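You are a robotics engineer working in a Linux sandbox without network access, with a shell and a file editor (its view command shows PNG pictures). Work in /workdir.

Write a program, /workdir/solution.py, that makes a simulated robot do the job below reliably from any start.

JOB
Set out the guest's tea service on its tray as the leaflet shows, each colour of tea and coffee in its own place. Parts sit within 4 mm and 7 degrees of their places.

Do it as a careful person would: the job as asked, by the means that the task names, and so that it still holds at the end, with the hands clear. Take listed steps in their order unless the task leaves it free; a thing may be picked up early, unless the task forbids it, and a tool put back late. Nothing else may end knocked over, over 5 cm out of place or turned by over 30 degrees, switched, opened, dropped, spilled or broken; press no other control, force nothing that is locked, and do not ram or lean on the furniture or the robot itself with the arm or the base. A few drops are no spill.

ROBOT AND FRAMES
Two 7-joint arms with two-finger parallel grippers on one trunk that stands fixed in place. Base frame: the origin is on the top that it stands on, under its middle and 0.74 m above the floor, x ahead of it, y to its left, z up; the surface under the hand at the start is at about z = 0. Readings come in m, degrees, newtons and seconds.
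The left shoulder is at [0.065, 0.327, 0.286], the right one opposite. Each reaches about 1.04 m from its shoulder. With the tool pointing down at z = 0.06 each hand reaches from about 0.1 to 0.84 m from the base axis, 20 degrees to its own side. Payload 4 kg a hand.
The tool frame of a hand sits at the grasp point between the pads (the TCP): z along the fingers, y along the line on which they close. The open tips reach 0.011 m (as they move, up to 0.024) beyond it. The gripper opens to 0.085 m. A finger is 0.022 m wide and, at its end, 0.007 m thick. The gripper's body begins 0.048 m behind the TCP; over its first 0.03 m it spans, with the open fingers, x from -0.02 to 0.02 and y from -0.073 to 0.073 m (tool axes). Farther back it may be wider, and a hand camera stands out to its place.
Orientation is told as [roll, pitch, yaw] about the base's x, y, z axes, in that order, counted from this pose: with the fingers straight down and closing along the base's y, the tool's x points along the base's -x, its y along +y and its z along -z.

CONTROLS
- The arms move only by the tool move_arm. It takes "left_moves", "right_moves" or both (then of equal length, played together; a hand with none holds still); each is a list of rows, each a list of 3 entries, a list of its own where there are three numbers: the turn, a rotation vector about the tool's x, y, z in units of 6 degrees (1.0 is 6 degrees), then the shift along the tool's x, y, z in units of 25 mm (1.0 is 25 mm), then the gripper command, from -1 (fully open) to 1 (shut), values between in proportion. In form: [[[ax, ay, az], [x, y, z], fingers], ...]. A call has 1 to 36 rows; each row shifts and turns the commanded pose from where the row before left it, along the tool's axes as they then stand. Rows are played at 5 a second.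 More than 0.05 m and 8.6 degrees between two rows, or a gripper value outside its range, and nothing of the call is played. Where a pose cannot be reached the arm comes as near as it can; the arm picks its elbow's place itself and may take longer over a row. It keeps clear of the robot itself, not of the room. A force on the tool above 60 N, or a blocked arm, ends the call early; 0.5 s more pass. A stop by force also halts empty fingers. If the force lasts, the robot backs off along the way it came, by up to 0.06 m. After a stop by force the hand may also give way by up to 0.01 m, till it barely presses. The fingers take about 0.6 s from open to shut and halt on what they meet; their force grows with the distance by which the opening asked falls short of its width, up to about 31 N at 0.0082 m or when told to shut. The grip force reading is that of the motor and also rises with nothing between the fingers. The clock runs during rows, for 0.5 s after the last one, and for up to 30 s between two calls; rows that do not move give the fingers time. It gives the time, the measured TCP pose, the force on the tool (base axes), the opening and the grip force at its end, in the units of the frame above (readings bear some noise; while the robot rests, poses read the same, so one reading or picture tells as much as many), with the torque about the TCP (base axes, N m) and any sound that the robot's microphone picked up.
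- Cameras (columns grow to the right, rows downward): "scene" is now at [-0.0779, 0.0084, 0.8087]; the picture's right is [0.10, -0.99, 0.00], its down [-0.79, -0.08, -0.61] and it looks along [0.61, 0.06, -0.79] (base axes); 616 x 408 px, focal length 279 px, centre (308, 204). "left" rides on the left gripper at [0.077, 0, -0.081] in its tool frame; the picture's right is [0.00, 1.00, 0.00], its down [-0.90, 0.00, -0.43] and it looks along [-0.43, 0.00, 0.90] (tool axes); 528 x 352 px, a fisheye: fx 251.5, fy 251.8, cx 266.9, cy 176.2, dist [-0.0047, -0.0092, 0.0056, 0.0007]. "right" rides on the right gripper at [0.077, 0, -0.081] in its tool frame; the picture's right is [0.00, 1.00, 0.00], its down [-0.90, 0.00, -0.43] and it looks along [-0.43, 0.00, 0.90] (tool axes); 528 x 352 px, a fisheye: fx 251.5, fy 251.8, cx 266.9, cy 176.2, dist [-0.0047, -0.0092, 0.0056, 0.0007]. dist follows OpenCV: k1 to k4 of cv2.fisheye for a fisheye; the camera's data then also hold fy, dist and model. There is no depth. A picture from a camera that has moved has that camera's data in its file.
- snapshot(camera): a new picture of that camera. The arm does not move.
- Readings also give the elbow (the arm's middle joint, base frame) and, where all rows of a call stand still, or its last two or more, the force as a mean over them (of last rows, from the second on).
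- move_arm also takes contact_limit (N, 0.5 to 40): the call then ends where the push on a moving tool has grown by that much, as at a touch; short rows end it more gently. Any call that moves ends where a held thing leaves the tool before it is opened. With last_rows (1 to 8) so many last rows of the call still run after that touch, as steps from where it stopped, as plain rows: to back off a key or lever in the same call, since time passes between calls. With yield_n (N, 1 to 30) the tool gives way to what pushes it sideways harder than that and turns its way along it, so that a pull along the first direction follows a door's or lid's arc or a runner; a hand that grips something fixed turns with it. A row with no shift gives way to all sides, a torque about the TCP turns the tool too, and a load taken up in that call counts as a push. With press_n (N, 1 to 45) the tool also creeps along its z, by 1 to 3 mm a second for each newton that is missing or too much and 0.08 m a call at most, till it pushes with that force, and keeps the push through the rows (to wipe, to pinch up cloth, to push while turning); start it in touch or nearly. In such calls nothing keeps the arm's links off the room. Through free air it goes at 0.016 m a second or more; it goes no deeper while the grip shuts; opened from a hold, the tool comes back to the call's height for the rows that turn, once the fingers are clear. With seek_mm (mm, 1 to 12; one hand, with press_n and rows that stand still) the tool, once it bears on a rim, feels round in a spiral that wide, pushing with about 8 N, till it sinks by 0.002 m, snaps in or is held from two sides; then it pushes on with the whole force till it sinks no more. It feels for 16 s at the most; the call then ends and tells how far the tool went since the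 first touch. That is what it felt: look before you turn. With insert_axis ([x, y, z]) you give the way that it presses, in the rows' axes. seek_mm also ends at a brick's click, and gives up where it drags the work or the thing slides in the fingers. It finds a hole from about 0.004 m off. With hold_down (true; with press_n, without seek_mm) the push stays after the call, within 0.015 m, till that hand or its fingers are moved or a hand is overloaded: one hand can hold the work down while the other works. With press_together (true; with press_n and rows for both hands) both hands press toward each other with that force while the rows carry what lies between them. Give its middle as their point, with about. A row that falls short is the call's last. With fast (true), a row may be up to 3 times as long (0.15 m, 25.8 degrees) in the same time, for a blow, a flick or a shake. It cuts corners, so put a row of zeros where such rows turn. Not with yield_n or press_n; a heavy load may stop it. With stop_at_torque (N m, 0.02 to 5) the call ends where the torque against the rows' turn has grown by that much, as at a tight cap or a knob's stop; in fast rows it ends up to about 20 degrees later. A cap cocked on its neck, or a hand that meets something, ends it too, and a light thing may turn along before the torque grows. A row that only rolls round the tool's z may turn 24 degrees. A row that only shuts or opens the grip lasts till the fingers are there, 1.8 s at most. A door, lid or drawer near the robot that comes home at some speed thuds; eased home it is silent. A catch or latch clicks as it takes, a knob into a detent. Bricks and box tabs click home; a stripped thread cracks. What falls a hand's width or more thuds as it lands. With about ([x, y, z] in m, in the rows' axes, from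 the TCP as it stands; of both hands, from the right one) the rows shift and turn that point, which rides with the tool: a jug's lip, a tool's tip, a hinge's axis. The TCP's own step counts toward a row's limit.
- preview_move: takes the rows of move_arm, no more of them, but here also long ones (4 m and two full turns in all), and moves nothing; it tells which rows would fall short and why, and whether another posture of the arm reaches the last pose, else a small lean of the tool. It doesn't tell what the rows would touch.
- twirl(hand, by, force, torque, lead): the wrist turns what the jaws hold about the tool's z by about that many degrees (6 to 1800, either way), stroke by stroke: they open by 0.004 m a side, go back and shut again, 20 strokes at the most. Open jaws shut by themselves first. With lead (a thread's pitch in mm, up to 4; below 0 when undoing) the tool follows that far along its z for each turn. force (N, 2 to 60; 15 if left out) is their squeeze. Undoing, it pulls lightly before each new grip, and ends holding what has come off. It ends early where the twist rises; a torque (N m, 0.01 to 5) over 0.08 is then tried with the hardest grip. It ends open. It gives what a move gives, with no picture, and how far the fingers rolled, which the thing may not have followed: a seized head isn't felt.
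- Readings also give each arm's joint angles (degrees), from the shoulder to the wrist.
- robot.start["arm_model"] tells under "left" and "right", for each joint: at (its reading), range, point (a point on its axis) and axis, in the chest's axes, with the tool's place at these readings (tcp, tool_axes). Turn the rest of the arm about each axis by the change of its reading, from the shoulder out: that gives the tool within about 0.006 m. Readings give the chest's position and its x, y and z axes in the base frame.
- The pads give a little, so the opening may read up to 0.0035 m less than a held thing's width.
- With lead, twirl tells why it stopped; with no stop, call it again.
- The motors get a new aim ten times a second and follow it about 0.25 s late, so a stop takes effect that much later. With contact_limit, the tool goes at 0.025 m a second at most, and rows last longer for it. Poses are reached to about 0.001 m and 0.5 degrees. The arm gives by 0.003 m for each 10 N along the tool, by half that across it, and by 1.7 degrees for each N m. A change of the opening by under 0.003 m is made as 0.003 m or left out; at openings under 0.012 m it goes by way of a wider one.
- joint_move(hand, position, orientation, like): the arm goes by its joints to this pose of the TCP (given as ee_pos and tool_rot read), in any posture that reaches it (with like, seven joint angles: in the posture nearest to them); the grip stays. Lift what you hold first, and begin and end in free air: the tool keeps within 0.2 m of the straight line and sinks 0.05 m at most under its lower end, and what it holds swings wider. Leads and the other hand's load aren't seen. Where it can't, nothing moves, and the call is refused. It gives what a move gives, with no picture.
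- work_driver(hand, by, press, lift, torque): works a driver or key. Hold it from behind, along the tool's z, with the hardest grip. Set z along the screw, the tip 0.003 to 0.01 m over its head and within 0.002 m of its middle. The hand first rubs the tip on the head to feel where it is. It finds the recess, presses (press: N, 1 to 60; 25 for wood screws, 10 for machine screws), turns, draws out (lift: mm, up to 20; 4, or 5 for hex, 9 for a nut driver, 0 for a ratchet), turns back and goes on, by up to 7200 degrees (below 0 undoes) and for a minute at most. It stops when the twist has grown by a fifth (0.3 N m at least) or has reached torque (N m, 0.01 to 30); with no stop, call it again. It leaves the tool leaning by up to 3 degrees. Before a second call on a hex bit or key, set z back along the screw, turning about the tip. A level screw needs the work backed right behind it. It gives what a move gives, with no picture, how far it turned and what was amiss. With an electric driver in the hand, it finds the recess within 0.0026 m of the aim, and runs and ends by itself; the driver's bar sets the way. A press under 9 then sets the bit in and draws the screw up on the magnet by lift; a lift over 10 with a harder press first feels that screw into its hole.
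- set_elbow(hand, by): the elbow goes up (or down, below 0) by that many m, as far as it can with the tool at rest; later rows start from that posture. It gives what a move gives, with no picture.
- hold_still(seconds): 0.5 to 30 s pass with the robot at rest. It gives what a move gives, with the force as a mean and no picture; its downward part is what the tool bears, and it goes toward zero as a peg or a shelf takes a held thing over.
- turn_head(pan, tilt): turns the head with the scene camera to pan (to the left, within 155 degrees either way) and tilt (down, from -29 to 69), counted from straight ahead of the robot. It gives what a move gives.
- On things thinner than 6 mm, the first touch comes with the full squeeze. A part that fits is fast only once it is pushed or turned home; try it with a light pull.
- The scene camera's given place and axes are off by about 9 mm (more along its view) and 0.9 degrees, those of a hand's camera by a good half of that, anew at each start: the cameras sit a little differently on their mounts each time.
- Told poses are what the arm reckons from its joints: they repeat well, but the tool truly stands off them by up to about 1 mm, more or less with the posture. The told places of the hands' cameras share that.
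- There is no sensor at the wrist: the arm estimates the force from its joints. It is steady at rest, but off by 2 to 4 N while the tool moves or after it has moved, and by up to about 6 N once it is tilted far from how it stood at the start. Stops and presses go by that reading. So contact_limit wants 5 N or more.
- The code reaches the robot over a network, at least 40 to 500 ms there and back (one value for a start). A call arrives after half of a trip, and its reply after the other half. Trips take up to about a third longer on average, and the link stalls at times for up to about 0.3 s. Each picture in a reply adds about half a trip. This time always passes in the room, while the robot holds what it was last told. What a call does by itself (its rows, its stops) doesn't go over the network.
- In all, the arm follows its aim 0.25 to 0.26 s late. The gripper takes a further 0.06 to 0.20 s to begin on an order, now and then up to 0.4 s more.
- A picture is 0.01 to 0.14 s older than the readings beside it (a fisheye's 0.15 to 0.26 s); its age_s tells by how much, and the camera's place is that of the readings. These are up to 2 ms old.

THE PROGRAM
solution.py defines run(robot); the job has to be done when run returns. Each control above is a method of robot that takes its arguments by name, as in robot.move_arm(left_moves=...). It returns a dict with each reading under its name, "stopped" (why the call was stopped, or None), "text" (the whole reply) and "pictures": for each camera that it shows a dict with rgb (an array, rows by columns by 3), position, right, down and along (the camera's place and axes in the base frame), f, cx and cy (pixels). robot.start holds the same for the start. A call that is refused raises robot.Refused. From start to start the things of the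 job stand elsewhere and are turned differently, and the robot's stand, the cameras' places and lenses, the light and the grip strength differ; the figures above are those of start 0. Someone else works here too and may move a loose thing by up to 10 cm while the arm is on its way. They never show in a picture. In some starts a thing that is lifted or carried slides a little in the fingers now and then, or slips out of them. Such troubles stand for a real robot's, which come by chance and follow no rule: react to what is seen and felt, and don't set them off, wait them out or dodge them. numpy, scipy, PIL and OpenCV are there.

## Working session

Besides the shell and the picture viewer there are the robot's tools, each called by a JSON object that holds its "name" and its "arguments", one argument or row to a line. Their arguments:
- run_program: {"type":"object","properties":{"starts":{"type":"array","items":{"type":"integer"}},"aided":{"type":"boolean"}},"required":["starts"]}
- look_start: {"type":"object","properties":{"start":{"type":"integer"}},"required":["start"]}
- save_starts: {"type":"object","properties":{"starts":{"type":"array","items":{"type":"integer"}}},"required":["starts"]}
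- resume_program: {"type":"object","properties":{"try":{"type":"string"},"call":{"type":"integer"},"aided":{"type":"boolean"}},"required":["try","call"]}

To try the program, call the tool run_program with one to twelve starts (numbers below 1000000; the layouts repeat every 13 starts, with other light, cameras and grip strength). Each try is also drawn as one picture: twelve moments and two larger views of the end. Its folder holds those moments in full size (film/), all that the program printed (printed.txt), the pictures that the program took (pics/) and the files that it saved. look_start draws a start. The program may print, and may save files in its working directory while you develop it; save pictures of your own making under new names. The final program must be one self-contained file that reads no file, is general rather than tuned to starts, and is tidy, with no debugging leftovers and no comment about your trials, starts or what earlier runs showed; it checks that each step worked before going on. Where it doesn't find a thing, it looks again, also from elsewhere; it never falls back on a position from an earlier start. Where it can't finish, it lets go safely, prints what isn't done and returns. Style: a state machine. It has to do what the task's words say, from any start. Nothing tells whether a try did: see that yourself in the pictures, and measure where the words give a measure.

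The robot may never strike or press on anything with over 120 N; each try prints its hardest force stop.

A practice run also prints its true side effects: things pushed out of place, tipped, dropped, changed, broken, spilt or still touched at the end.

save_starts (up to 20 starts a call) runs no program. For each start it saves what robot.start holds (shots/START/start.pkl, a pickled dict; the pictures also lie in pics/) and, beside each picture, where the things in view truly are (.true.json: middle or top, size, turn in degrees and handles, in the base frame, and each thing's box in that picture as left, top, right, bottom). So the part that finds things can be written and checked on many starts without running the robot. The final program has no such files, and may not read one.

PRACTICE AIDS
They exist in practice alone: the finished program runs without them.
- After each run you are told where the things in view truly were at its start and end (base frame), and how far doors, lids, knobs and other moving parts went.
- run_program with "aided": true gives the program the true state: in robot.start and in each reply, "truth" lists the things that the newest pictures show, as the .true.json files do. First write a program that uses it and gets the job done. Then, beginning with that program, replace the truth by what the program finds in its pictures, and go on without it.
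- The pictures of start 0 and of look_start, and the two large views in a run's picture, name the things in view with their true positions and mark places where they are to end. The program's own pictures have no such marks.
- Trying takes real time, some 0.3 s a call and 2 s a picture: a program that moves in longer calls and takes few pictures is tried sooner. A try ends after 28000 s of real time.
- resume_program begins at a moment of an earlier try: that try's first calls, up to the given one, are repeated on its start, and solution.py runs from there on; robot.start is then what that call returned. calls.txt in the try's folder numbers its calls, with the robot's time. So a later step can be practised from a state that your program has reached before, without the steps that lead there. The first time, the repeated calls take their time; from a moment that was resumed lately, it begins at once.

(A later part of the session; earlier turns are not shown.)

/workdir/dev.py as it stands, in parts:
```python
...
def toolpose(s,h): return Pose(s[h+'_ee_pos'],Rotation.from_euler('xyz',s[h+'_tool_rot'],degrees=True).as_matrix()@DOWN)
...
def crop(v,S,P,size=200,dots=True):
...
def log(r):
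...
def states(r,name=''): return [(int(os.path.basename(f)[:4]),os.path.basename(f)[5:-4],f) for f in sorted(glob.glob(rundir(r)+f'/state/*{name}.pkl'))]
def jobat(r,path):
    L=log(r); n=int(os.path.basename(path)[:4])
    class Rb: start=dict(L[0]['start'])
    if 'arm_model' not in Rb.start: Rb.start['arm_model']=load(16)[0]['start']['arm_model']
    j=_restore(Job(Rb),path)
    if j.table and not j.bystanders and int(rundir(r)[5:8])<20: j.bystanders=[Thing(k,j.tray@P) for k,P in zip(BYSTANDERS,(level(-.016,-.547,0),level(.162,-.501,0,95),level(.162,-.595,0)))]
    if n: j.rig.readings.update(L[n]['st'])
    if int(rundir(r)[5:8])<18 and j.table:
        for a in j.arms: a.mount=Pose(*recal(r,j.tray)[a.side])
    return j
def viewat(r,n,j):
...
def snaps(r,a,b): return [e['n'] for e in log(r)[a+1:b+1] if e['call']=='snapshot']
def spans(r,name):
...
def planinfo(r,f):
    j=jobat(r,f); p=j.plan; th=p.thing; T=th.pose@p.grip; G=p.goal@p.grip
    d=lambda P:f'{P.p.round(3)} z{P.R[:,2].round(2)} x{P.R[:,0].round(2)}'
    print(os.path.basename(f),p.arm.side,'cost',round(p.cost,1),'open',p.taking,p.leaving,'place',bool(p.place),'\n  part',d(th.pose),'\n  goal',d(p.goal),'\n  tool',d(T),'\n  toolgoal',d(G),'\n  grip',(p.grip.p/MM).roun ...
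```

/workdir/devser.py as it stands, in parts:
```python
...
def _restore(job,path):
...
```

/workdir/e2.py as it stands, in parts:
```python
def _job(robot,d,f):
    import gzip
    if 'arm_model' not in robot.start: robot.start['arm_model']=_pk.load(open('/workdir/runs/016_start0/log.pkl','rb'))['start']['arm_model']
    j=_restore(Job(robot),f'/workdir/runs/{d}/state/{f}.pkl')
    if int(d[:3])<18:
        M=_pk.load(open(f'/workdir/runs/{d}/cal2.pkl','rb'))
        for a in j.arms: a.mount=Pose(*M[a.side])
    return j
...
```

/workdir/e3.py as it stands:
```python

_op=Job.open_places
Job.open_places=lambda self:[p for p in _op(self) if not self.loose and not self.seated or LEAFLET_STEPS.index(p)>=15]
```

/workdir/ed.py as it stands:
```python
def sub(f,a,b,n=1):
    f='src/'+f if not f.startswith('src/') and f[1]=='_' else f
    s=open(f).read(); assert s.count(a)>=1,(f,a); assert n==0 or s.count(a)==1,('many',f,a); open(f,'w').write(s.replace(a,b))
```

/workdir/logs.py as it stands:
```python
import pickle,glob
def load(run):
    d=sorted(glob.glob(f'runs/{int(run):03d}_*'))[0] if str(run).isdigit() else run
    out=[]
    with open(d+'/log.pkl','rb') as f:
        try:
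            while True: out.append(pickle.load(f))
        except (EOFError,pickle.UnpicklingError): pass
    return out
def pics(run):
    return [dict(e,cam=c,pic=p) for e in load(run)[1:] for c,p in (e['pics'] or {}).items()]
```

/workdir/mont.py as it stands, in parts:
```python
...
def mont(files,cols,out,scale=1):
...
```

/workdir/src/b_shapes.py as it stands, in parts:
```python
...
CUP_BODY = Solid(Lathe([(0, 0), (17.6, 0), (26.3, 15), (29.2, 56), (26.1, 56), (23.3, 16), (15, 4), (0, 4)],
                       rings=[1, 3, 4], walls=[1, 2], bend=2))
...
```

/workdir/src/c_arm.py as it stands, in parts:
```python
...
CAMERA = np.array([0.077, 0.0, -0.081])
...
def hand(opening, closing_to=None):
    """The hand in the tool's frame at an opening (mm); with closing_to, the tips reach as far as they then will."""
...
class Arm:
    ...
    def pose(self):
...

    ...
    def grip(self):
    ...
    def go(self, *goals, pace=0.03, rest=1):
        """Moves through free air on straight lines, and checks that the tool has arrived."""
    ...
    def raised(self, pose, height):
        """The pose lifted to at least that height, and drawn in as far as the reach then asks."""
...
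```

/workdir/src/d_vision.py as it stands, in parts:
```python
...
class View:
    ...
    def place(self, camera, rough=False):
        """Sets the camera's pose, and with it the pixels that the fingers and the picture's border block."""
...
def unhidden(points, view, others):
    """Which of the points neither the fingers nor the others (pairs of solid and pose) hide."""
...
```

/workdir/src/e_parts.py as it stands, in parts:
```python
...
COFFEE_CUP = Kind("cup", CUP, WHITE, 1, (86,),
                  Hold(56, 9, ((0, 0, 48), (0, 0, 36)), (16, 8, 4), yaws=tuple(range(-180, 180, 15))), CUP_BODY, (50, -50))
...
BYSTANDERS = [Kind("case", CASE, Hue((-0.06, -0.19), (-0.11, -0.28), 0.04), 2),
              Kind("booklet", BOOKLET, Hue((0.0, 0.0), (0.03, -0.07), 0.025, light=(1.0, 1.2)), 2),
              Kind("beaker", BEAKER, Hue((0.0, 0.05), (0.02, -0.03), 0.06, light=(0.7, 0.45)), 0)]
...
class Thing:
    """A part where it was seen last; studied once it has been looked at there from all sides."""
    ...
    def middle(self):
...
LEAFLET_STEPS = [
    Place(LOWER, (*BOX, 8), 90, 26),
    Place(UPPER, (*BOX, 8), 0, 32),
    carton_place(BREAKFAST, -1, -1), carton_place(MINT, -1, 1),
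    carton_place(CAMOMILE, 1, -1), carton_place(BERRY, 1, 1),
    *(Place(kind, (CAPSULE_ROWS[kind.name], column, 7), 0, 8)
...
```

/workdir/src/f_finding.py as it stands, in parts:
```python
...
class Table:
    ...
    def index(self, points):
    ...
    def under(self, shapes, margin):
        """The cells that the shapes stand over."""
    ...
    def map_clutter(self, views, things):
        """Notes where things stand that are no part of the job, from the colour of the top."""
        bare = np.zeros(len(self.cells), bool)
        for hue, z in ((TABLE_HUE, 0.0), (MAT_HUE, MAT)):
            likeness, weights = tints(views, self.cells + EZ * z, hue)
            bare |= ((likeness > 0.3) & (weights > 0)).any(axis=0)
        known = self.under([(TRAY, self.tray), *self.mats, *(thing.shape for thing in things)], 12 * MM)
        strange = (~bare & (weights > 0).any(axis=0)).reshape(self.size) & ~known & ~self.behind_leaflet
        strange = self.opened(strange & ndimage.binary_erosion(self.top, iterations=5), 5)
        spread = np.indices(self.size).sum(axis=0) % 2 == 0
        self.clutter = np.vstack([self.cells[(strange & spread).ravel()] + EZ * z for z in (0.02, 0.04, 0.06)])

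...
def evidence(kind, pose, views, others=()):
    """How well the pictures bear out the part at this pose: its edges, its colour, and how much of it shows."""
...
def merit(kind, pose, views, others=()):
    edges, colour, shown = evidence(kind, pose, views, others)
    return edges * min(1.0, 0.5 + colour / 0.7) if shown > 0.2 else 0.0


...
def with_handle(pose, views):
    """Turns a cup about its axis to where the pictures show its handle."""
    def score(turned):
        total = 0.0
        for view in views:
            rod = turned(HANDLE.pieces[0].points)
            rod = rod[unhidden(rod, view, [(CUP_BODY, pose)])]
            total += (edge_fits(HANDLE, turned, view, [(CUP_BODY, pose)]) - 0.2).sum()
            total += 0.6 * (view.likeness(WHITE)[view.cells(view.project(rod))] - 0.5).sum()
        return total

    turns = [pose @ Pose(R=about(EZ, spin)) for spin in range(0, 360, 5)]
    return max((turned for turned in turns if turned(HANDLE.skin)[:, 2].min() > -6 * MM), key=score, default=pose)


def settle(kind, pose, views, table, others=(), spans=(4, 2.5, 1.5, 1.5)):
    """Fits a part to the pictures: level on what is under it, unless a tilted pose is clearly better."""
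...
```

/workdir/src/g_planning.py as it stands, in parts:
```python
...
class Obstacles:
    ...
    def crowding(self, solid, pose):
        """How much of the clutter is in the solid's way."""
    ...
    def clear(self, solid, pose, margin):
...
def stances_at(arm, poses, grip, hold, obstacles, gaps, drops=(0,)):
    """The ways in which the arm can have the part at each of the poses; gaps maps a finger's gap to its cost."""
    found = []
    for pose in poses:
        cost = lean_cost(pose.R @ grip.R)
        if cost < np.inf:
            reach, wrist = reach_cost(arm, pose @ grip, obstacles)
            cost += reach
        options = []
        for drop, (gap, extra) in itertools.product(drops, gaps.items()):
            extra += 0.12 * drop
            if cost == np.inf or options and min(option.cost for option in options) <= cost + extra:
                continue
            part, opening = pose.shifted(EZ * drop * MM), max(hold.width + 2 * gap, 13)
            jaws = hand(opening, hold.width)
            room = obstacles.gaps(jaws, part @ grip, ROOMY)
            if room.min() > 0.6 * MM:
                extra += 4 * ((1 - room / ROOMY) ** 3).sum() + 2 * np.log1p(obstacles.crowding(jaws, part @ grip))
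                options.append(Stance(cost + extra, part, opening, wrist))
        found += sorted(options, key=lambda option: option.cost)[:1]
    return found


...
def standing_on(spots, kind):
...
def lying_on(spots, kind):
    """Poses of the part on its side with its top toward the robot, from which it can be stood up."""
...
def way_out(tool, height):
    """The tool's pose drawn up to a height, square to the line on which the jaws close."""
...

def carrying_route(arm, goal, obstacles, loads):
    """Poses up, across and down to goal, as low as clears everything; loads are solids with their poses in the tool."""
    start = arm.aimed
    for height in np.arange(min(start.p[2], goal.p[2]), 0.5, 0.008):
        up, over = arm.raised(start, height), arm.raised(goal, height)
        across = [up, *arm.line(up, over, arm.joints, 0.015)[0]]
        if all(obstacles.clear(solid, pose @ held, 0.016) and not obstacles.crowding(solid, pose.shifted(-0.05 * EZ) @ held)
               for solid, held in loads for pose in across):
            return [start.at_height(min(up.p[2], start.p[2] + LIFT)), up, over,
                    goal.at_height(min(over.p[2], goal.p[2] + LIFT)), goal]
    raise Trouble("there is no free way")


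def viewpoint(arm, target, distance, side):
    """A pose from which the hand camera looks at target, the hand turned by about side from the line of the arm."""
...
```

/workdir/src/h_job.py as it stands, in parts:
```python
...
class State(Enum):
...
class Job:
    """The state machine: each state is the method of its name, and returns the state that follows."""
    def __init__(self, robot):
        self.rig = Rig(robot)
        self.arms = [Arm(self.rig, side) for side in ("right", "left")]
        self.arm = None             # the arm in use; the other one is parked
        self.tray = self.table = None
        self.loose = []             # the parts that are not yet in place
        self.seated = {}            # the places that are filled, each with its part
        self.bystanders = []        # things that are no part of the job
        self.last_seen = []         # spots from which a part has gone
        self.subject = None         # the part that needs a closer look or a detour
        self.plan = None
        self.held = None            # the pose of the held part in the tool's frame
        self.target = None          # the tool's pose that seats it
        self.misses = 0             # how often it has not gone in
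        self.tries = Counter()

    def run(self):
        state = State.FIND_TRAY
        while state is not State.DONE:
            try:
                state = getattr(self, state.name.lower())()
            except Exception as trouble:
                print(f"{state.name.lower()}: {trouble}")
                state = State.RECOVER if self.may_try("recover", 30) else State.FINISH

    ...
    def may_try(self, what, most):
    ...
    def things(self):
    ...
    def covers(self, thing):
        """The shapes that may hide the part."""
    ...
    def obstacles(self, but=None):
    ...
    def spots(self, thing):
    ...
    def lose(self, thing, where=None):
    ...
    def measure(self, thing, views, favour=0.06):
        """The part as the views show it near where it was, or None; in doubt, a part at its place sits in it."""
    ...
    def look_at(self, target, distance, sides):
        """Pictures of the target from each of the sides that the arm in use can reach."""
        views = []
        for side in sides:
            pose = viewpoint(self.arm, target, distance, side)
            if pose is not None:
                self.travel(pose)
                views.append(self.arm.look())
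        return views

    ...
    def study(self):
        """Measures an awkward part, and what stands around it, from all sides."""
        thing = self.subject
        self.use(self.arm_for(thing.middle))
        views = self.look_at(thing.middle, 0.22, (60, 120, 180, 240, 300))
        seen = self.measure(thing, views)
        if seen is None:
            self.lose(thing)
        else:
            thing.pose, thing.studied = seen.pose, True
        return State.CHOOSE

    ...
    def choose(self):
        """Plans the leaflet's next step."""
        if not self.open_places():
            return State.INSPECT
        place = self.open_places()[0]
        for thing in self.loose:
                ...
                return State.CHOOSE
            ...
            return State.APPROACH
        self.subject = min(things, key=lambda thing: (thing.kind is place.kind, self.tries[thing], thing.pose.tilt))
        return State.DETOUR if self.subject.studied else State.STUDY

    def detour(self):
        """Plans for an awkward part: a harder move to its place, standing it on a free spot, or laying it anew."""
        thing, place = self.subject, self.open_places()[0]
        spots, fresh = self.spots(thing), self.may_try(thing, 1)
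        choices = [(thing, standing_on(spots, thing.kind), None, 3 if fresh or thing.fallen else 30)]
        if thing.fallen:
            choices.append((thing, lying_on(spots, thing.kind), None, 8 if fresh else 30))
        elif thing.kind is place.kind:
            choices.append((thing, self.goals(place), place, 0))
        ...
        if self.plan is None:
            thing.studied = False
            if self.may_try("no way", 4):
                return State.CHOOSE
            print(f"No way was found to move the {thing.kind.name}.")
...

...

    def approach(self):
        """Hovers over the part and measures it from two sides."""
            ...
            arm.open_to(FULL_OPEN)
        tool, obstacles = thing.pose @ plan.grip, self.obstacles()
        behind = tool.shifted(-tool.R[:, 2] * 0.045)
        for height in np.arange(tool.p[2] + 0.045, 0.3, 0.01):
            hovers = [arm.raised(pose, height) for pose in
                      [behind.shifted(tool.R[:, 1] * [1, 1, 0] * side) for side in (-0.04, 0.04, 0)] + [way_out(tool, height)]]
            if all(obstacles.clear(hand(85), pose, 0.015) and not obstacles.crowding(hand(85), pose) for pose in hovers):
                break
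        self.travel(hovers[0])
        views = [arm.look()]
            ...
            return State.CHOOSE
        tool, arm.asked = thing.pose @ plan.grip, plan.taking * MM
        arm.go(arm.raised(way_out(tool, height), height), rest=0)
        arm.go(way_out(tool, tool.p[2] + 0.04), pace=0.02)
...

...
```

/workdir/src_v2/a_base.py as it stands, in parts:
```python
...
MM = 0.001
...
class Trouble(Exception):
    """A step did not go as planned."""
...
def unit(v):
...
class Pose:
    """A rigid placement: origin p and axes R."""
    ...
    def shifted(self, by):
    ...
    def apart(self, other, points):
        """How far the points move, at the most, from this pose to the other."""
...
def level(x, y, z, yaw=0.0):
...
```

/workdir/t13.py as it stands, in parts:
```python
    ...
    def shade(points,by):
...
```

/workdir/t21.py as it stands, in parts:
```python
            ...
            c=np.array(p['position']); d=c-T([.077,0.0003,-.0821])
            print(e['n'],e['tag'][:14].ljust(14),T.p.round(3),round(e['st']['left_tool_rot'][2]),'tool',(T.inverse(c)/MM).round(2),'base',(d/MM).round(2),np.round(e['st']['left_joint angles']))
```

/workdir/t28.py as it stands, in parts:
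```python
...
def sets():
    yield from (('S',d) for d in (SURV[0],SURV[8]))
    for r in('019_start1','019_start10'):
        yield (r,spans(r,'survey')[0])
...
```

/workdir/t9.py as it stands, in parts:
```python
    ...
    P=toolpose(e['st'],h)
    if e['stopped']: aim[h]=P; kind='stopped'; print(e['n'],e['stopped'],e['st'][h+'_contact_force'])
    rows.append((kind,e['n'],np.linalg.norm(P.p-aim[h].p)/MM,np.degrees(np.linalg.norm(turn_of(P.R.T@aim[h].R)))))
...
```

View /workdir/v/a.png

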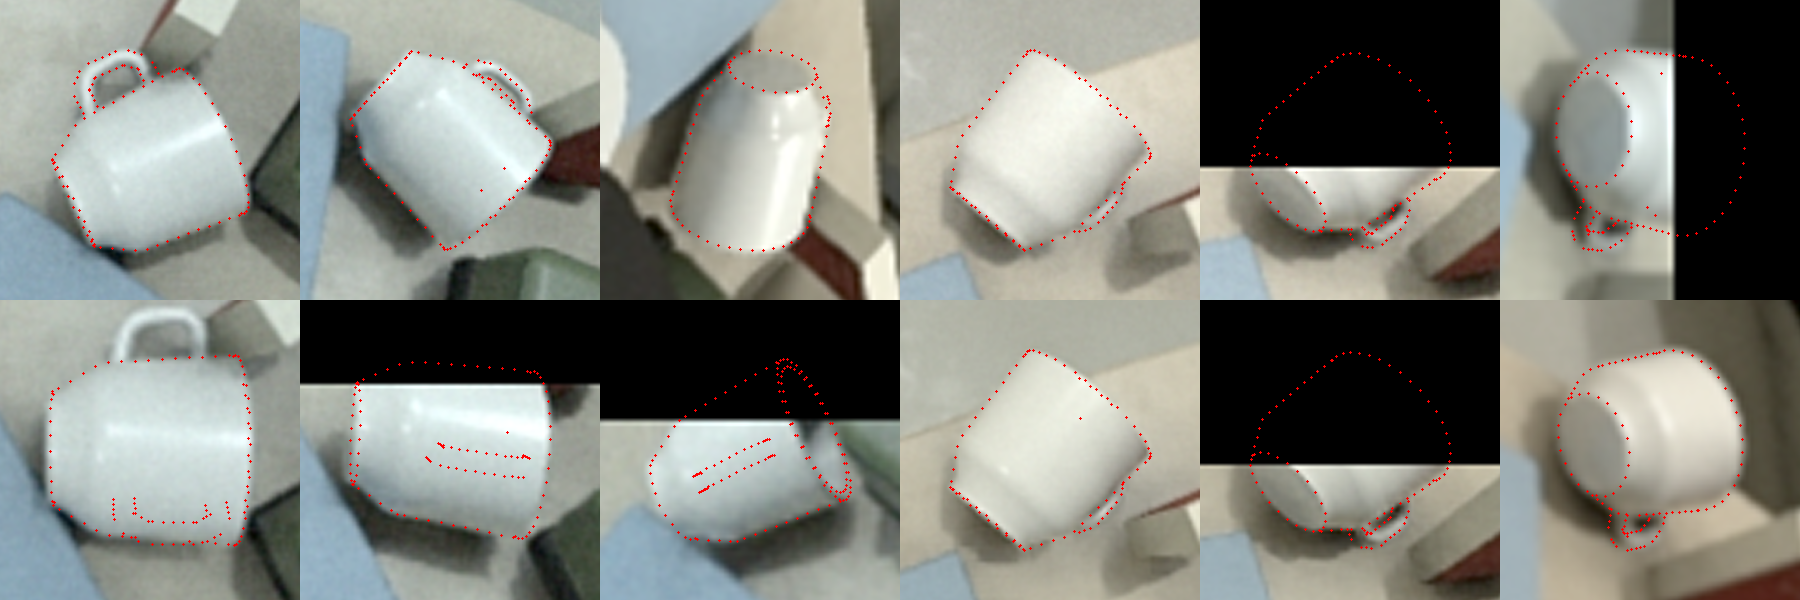

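```bash
cd /workdir && python - <<'E'
from ed import sub
sub('f_finding.py','''            rod = rod[unhidden(rod, view, [(CUP_BODY, pose)])]
''','''            rod = rod[unhidden(rod + 0.1 * unit(rod - view.eye), view, [(CUP_BODY, pose)])]
''')
sub('f_finding.py','''    """Turns a cup about its axis to where the pictures show its handle."""''','''    """Turns a cup about its axis to where the pictures show its handle: by its edges, and as white beside the cup."""''')
E
python t28.py | grep -A0 "cup.*z\[.*0\.[01][0-9]\]"
python - <<'E'
from dev import *
I=[]
for r in('019_start1','019_start10'):
  for name in('study','approach','grasp'):
    for a,b,f,l in spans(r,name):
        j=jobat(r,f); th=j.subject if name=='study' else j.plan.thing
        if th.kind is not COFFEE_CUP or not th.fallen or a>260: continue
        V=[viewat(r,n,j) for n in snaps(r,a,b)]
        if not V: print(r,name,a,'no picture',[log(r)[n]['stopped'] for n in range(a+1,b+1)]); continue
        P=th.pose; oth=j.covers(th)
        if name=='study': P=with_handle(settle(th.kind,P,V,j.table,oth,(8,4,2.5,1.5,1.5)).pose,V)
        s=settle(th.kind,P,V,j.table,oth,(8,4,2.5,1.5,1.5))
        print(r,name,a,th.middle.round(3),th.pose.R[:,0].round(2),'->',s.middle.round(3),s.pose.R[:,2].round(2),s.pose.R[:,0].round(2),np.round(evidence(th.kind,s.pose,V,oth),2),round(s.merit,2))
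        im=crop(V[-1],*s.shape,300); cv2.putText(im,f'{r[-2:]} {name} {a}',(5,20),0,.6,(0,0,255),2); I.append(im)
mont(I[:18],6,'v/a.png')
E
```

```text
   cup [ 148. -444.   26.] z[-0.5  -0.86  0.08] x[ 0.86 -0.5  -0.07] m0.53 [0.53 0.92 1.88]
--
   cup [ 195. -448.   25.] z[ 0.46 -0.89  0.08] x[-0.63 -0.39 -0.67] m0.45 [0.45 0.85 1.47]
--
   cup [ 149. -445.   26.] z[-0.5  -0.86  0.11] x[ 0.85 -0.51 -0.12] m0.54 [0.53 0.92 1.48]
--
   cup [ 195. -448.   23.] z[ 0.48 -0.87  0.09] x[-0.63 -0.41 -0.66] m0.51 [0.51 0.88 1.59]
019_start1 study 124 [ 0.678 -0.079  0.027] [ 0.87 -0.49 -0.03] -> [ 0.679 -0.079  0.024] [-0.51 -0.85  0.08] [ 0.85 -0.52 -0.11] [0.53 0.91 2.73] 0.53
019_start1 study 158 [0.515 0.    0.031] [ 0.29 -0.63 -0.72] -> [ 0.516 -0.001  0.031] [-0.87 -0.5   0.01] [ 0.39 -0.68 -0.62] [0.61 0.95 2.99] 0.61
019_start1 study 182 [ 0.514 -0.001  0.031] [ 0.36 -0.69 -0.63] -> [ 0.514 -0.001  0.031] [-0.86 -0.51  0.07] [ 0.36 -0.69 -0.62] [0.65 0.95 3.  ] 0.65
019_start1 study 212 [0.515 0.    0.031] [ 0.34 -0.7  -0.63] -> [ 0.514 -0.     0.031] [-0.86 -0.5   0.07] [ 0.36 -0.7  -0.62] [0.65 0.95 3.  ] 0.65
019_start1 study 240 [ 0.514 -0.     0.031] [ 0.36 -0.7  -0.62] -> [ 0.514 -0.     0.031] [-0.87 -0.5   0.06] [ 0.36 -0.7  -0.62] [0.64 0.95 3.  ] 0.64
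019_start1 approach 138 [ 0.679 -0.079  0.024] [ 0.85 -0.52 -0.09] -> [ 0.68  -0.079  0.026] [-0.51 -0.86  0.08] [ 0.85 -0.52 -0.1 ] [0.56 0.9  1.62] 0.56
019_start1 approach 170 [0.515 0.    0.03 ] [ 0.33 -0.58 -0.74] -> [ 0.514 -0.001  0.032] [-0.86 -0.5   0.08] [ 0.32 -0.67 -0.66] [0.61 0.02 1.99] 0.32
019_start1 approach 192 [ 0.514 -0.001  0.031] [ 0.36 -0.69 -0.62] -> [ 0.515 -0.     0.032] [-0.86 -0.51  0.08] [ 0.35 -0.69 -0.63] [0.69 0.69 1.8 ] 0.69
019_start1 approach 223 [ 0.514 -0.     0.031] [ 0.36 -0.7  -0.62] -> [0.514 0.    0.031] [-0.87 -0.49  0.08] [ 0.32 -0.68 -0.65] [0.6  0.03 1.88] 0.32
019_start1 approach 250 [ 0.514 -0.     0.031] [ 0.36 -0.7  -0.62] -> [0.515 0.    0.032] [-0.86 -0.5   0.08] [ 0.34 -0.69 -0.64] [0.69 0.7  1.83] 0.69
019_start1 grasp 145 [ 0.68  -0.079  0.026] [ 0.85 -0.52 -0.1 ] -> [ 0.679 -0.079  0.026] [-0.51 -0.86  0.09] [ 0.86 -0.51 -0.01] [0.58 0.88 0.93] 0.58
019_start1 grasp 199 [ 0.515 -0.     0.032] [ 0.35 -0.69 -0.63] -> [0.515 0.    0.031] [-0.86 -0.5   0.08] [ 0.3  -0.63 -0.71] [0.63 0.05 0.84] 0.36
019_start1 grasp 230 [0.514 0.    0.031] [ 0.32 -0.68 -0.65] -> [0.514 0.001 0.033] [-0.85 -0.53  0.05] [ 0.4 -0.7 -0.6] [0.46 0.01 0.92] 0.24
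019_start1 grasp 258 [0.515 0.    0.032] [ 0.34 -0.69 -0.64] -> [0.515 0.    0.031] [-0.87 -0.49  0.08] [ 0.34 -0.7  -0.63] [0.6  0.06 0.85] 0.34
019_start10 study 102 [0.725 0.017 0.023] [-0.63 -0.41 -0.66] -> [0.725 0.016 0.024] [ 0.48 -0.87  0.09] [-0.61 -0.41 -0.68] [0.52 0.93 3.  ] 0.52
019_start10 study 157 [0.728 0.019 0.031] [-0.54 -0.23  0.81] -> [0.725 0.016 0.021] [ 0.48 -0.87  0.09] [-0.64 -0.42 -0.64] [0.48 0.96 2.99] 0.48
019_start10 study 213 [0.727 0.017 0.021] [-0.64 -0.4  -0.66] -> [0.725 0.016 0.024] [ 0.5  -0.86  0.09] [-0.65 -0.44 -0.63] [0.55 0.96 2.99] 0.55
019_start10 approach 113 [0.726 0.016 0.024] [-0.55 -0.38 -0.75] -> [0.726 0.017 0.023] [ 0.47 -0.88  0.07] [-0.53 -0.35 -0.77] [0.58 0.92 1.83] 0.58
019_start10 approach 168 [0.726 0.017 0.035] [-0.5  -0.19  0.85] -> [0.727 0.019 0.033] [ 0.49 -0.87  0.03] [-0.52 -0.27  0.81] [0.46 0.95 1.76] 0.46
019_start10 approach 224 [0.725 0.016 0.023] [-0.62 -0.42 -0.66] -> [0.726 0.018 0.022] [ 0.47 -0.88  0.04] [-0.64 -0.38 -0.67] [0.62 0.78 1.86] 0.62
019_start10 grasp 120 no picture [None, None]
019_start10 grasp 176 no picture ["stopped in row 9 (right hand): the force on the tool changed by as much as was asked; the commanded pose now lies on the row's line, as far along as the tool got", None]
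019_start10 grasp 233 no picture [None, None]
```

View /workdir/v/a.png

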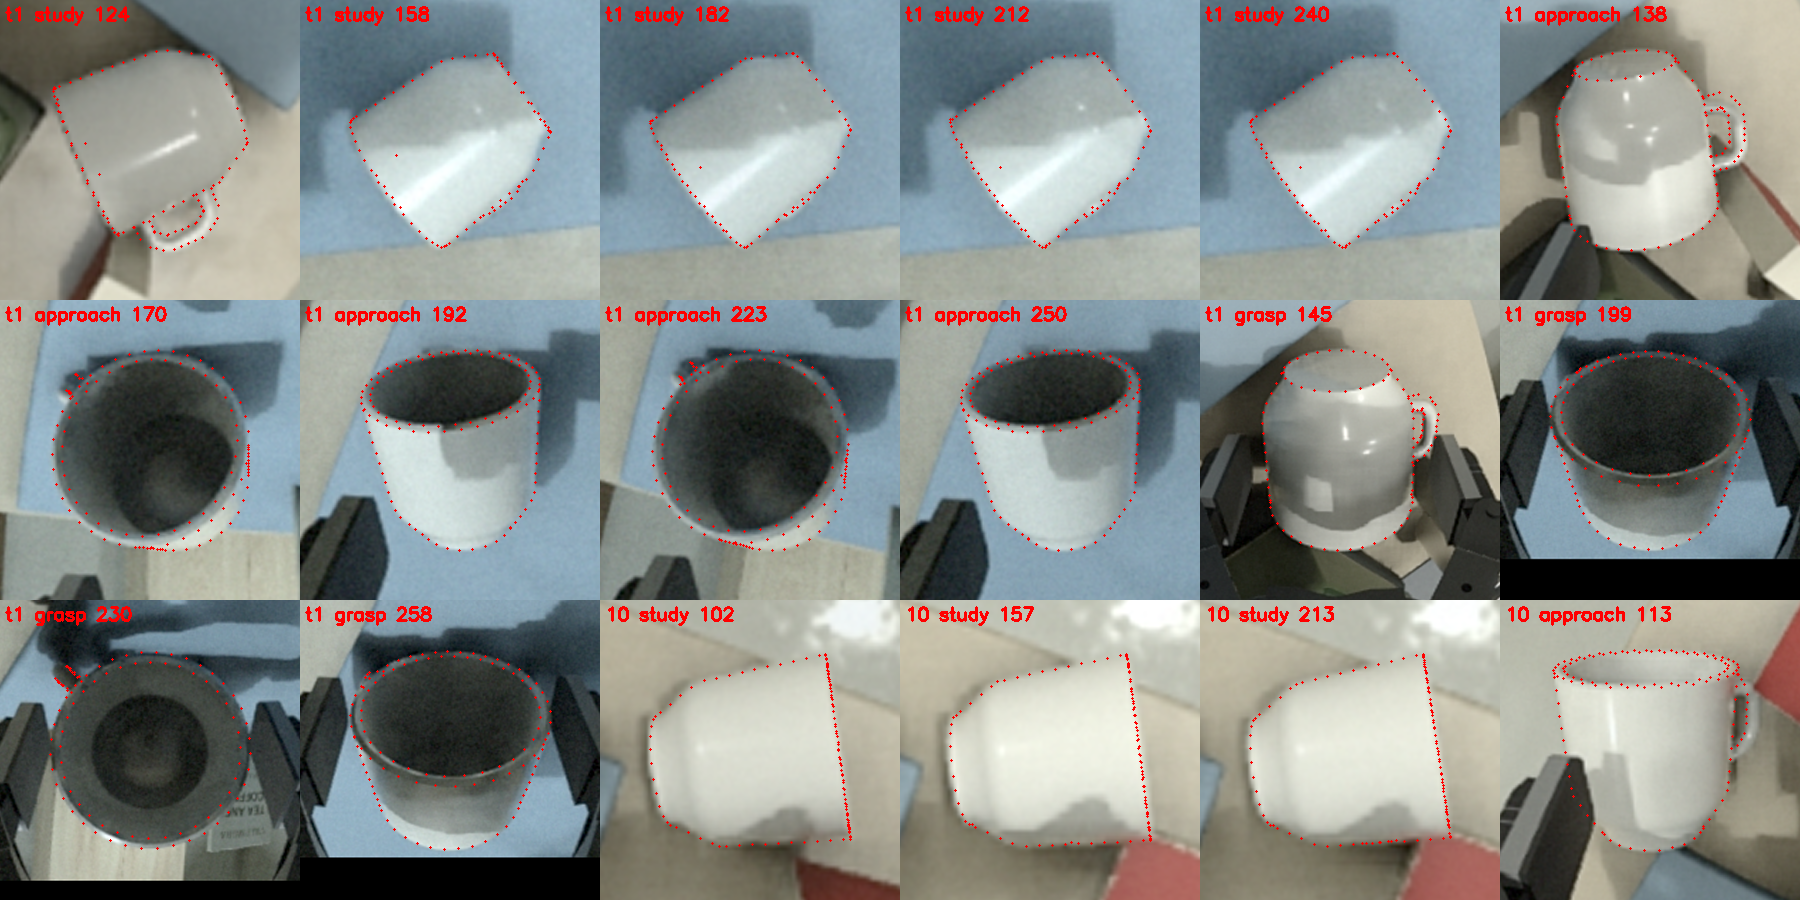

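```bash
cd /workdir && python - <<'E'
from ed import sub
sub('f_finding.py','''    edges, colour, shown = evidence(kind, pose, views, others)
    return edges * min(1.0, 0.5 + colour / 0.7) if shown > 0.2 else 0.0
''','''    """One figure for the evidence. Colour counts less with a cup, whose inside may lie in deep shade."""
    edges, colour, shown = evidence(kind, pose, views, others)
    return edges * min(1.0, (0.8 if kind.body else 0.5) + colour / 0.7) if shown > 0.2 else 0.0
''')
E
python - <<'E'
from dev import *
r='019_start10'
for a,b,f,l in spans(r,'grasp'):
    if a<100: continue
    j=jobat(r,f); p=j.plan; T=p.thing.pose@p.grip; e=log(r)[a+1]; P=toolpose(e['st'],p.arm.side); P0=toolpose(log(r)[a]['st'],p.arm.side)
    print(a,p.arm.side,'open',p.taking,'tool',T.p.round(3),T.R[:,2].round(2),T.R[:,1].round(2),'grip',(p.grip.p/MM).round(),'\n   before',((P0.p-j.arm.aimed.p)/MM).round(1),'end',((P.p-T.p)/MM).round(1),e['st'][p.arm.side+'_contact_force'],e['st'][p.arm.side+'_joint angles'],(e['stopped'] or '')[:30],[l for l in e['text'].split('\n') if not l.startswith(('left_','right_','chest','head','clock'))])
E
```

```text
120 left open 70 tool [0.739 0.003 0.034] [ 0.24 -0.24 -0.94] [-0.87 -0.48 -0.1 ] grip [-2. -2. 47.] 
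   before [-0.5  0.  -0. ] end [ 0.8 -0.2  3. ] [-3.0, 0.1, 4.0] [21.8, 63.9, -1.4, 53.1, -9.5, 45.3, 45.7]  ["left joints allow a turn about the tool's z of: [150.0, -240.0]"]
176 right open 62 tool [0.741 0.001 0.031] [ 0.03  0.57 -0.82] [0.8  0.48 0.36] grip [ 3. -1. 50.] 
   before [-0.3  0.6 -0.1] end [-5.5 -2.9 18.8] [-2.2, -2.4, 0.0] [11.6, 70.2, -4.3, 43.1, -33.3, 61.1, 128.2] stopped in row 9 (right hand): ["right joints allow a turn about the tool's z of: [310.0, -50.0]", "stopped in row 9 (right hand): the force on the tool changed by as much as was asked; the commanded pose now lies on the row's line, as far along as the tool got"]
233 right open 70 tool [0.738 0.002 0.039] [ 0.2   0.06 -0.98] [-0.86 -0.47 -0.21] grip [ -6. -10.  48.] 
   before [-0.  -0.  -0.2] end [0.4 0.8 2.3] [-1.6, -1.1, 0.7] [27.0, 68.5, 0.0, 39.5, 2.7, 59.9, -89.6]  ["right joints allow a turn about the tool's z of: [100.0, -280.0]"]
303 right open 70 tool [0.738 0.002 0.039] [ 0.21  0.07 -0.98] [-0.86 -0.47 -0.22] grip [ -6. -10.  48.] 
   before [-0.2 -0.6 -0.7] end [ 0.  -1.2  2.5] [-1.2, 0.1, 1.1] [26.5, 67.7, -0.2, 41.2, 2.1, 58.5, -89.3] stopped in row 12 (right hand) ["right joints allow a turn about the tool's z of: [100.0, -280.0]", "stopped in row 12 (right hand): the force on the tool changed by as much as was asked; the commanded pose now lies on the row's line, as far along as the tool got"]
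373 right open 70 tool [0.741 0.002 0.03 ] [ 0.03  0.57 -0.82] [0.81 0.46 0.35] grip [ 3. -1. 50.] 
   before [ 0.2  0.3 -0.4] end [-5.4 -2.9 18.5] [-0.9, -2.3, 1.2] [10.2, 70.7, -8.1, 42.8, -30.0, 60.7, 126.2] stopped in row 8 (right hand): ["right joints allow a turn about the tool's z of: [310.0, -60.0]", "stopped in row 8 (right hand): the force on the tool changed by as much as was asked; the commanded pose now lies on the row's line, as far along as the tool got"]
443 right open 62 tool [0.741 0.001 0.031] [ 0.04  0.52 -0.85] [0.81 0.48 0.33] grip [ 3. -1. 50.] 
   before [-0.4  0.8 -0.1] end [-3.9 -2.1 17.2] [-0.1, -0.2, 0.0] [13.5, 69.9, -1.7, 42.2, -32.7, 61.6, 125.3] stopped in row 10 (right hand) ["right joints allow a turn about the tool's z of: [310.0, -60.0]", "stopped in row 10 (right hand): the force on the tool changed by as much as was asked; the commanded pose now lies on the row's line, as far along as the tool got"]
```

```bash
cd /workdir && python - <<'E'
from ed import sub
sub('h_job.py','''        views = []
        for side in sides:
            pose = viewpoint(self.arm, target, distance, side)
            if pose is not None:
''','''        views = []
        for side in sides:
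            pose = viewpoint(self.arm, target, distance, side)
            if pose is not None and all(view.tool.apart(pose, [CAMERA]) > 0.015 for view in views):
''')
sub('h_job.py','''        seen = self.measure(thing, views)
        if seen is None:
            self.lose(thing)
        else:
            thing.pose, thing.studied = seen.pose, True
''','''        if thing.kind.body:
            thing.pose = with_handle(thing.pose, views)
        seen = self.measure(thing, views)
        if seen is None:
            self.lose(thing)
        else:
            thing.pose, thing.studied = seen.pose, True
''')
sub('h_job.py','''        spots, fresh = self.spots(thing), self.may_try(thing, 1)
        choices = [(thing, standing_on(spots, thing.kind), None, 3 if fresh or thing.fallen else 30)]
        if thing.fallen:
            choices.append((thing, lying_on(spots, thing.kind), None, 8 if fresh else 30))
''','''        spots, again = self.spots(thing), 20 * self.tries[thing.kind, "set aside"]
        choices = [(thing, standing_on(spots, thing.kind), None, 0 if thing.fallen else 3 + again)]
        if thing.fallen:
            choices.append((thing, lying_on(spots, thing.kind), None, 7 + again))
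''')
sub('h_job.py','''        self.subject = min(things, key=lambda thing: (thing.kind is place.kind, self.tries[thing], thing.pose.tilt))
''','''        self.subject = min(things, key=lambda thing: (thing.kind is place.kind, self.tries[thing, "no way"], thing.pose.tilt))
''')
sub('h_job.py','''            thing.studied = False
            if self.may_try("no way", 4):
''','''            thing.studied = False
            if self.may_try((thing, "no way"), 2):
''')
sub('h_job.py','''        self.held = None
        plan.thing.pose, plan.thing.studied''','''        self.held = None
        self.tries[plan.thing.kind, "set aside"] = 0 if plan.place else self.tries[plan.thing.kind, "set aside"] + 1
        plan.thing.pose, plan.thing.studied''')
sub('h_job.py','''        tool, obstacles = thing.pose @ plan.grip, self.obstacles()
        behind = tool.shifted(-tool.R[:, 2] * 0.045)
        for height in np.arange(tool.p[2] + 0.045, 0.3, 0.01):
            hovers = [arm.raised(pose, height) for pose in
                      [behind.shifted(tool.R[:, 1] * [1, 1, 0] * side) for side in (-0.04, 0.04, 0)] + [way_out(tool, height)]]
            if all(obstacles.clear(hand(85), pose, 0.015) and not obstacles.crowding(hand(85), pose) for pose in hovers):
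                break
''','''        hovers = hover_route(arm, thing.pose @ plan.grip, self.obstacles())
''')
sub('h_job.py','''        tool, arm.asked = thing.pose @ plan.grip, plan.taking * MM
        arm.go(''','''        tool, height, arm.asked = thing.pose @ plan.grip, hovers[2].p[2], plan.taking * MM
        arm.go(''')
sub('g_planning.py','''def carrying_route(''','''def hover_route(arm, tool, obstacles):
    """Poses on either side of a grasp and then above it, as low as the open hand passes over everything."""
    behind = tool.shifted(-tool.R[:, 2] * 0.045)
    sides = [behind.shifted(tool.R[:, 1] * [1, 1, 0] * side) for side in (-0.04, 0.04)]
    for height in np.arange(tool.p[2] + 0.045, 0.3, 0.01):
        route = [arm.raised(pose, height) for pose in (*sides, way_out(tool, height))]
        passed = [Pose(point, tool.R) for a, b in zip(route, route[1:]) for point in np.linspace(a.p, b.p, 7)]
        if all(obstacles.clear(hand(85), pose, 0.015) and not obstacles.crowding(hand(85), pose) for pose in passed):
            return route
    raise Trouble("there is no room for the hand over the part")


def carrying_route(''')
sub('g_planning.py','''            if room.min() > 0.6 * MM:
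''','''            if room.min() > 0.6 * MM and (abs(pose.R[2] @ grip.R[:, 1]) < 0.1 or all(
                    obstacles.clear(jaws, way_out(part @ grip, (part @ grip).p[2] + rise), 2 * MM) for rise in (0.02, 0.04))):
''')
sub('f_finding.py','for z in (0.02, 0.04, 0.06)])','for z in (0.02, 0.04, 0.06, 0.08)])')
E
cat > e4.py <<'E'

def _job(robot,d,f):
    if 'arm_model' not in robot.start: robot.start['arm_model']=_pk.load(open('/workdir/runs/016_start0/log.pkl','rb'))['start']['arm_model']
    j=_restore(Job(robot),f'/workdir/runs/{d}/state/{f}.pkl')
    if not j.bystanders:
        j.bystanders=[Thing(k,j.tray@P) for k,P in zip(BYSTANDERS,(level(-.016,-.547,0),level(.162,-.501,0,95),level(.162,-.595,0)))]
        c=j.table.clutter; j.table.clutter=c[~j.table.under([t.shape for t in j.things()],.012)[j.table.index(c)]]
    return j
def _go(j,state):
    while state is not State.DONE:
        try: state = getattr(j, state.name.lower())()
        except Exception as trouble:
            print(f"{state.name.lower()}: {trouble}")
            state = State.RECOVER if j.may_try("recover", 4) else State.FINISH
def run(robot):
    import json
    d,f=open('/workdir/resume.txt').read().split()[:2]
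    j=_job(robot,d,f); _go(j,State[f[5:].upper()])
E
ls runs/019_start10/state | grep -E "^0102"; echo "019_start10 0102_study" > resume.txt; ./dev.sh e3.py e4.py; python - <<'E'
from dev import *
for r,n in(('019_start10',113),('019_start1',138),('019_start1',170)):
    j=jobat(r,[s for s in states(r,'detour') if s[0]==n][0][2]); 
    if n<170: c=j.table.clutter; j.table.clutter=c[~j.table.under([t.shape for t in j.things()],.012)[j.table.index(c)]]
    j.open_places=lambda:[LEAFLET_STEPS[-1]]
    t0=time.time(); print(j.detour(),round(time.time()-t0),len(j.table.clutter)); p=j.plan; th=p.thing; T=th.pose@p.grip; G=p.goal@p.grip
    d=lambda P:f'{P.p.round(3)} z{P.R[:,2].round(2)} x{P.R[:,0].round(2)} y{P.R[:,1].round(2)}'
    print(p.arm.side,'cost',round(p.cost,1),'open',p.taking,p.leaving,'\n  part',d(th.pose),'\n  goal',d(p.goal),'\n  tool',d(T),'\n  toolgoal',d(G),'\n  grip',(p.grip.p/MM).round(),[h.p.round(3) for h in hover_route(p.arm,T,j.obstacles())])
E
```

```text
0102_choose.pkl
0102_study.pkl
built
State.CHOOSE 7 3789Traceback (most recent call last):
  File "<stdin>", line 6, in <module>
AttributeError: 'NoneType' object has no attribute 'thing'
```

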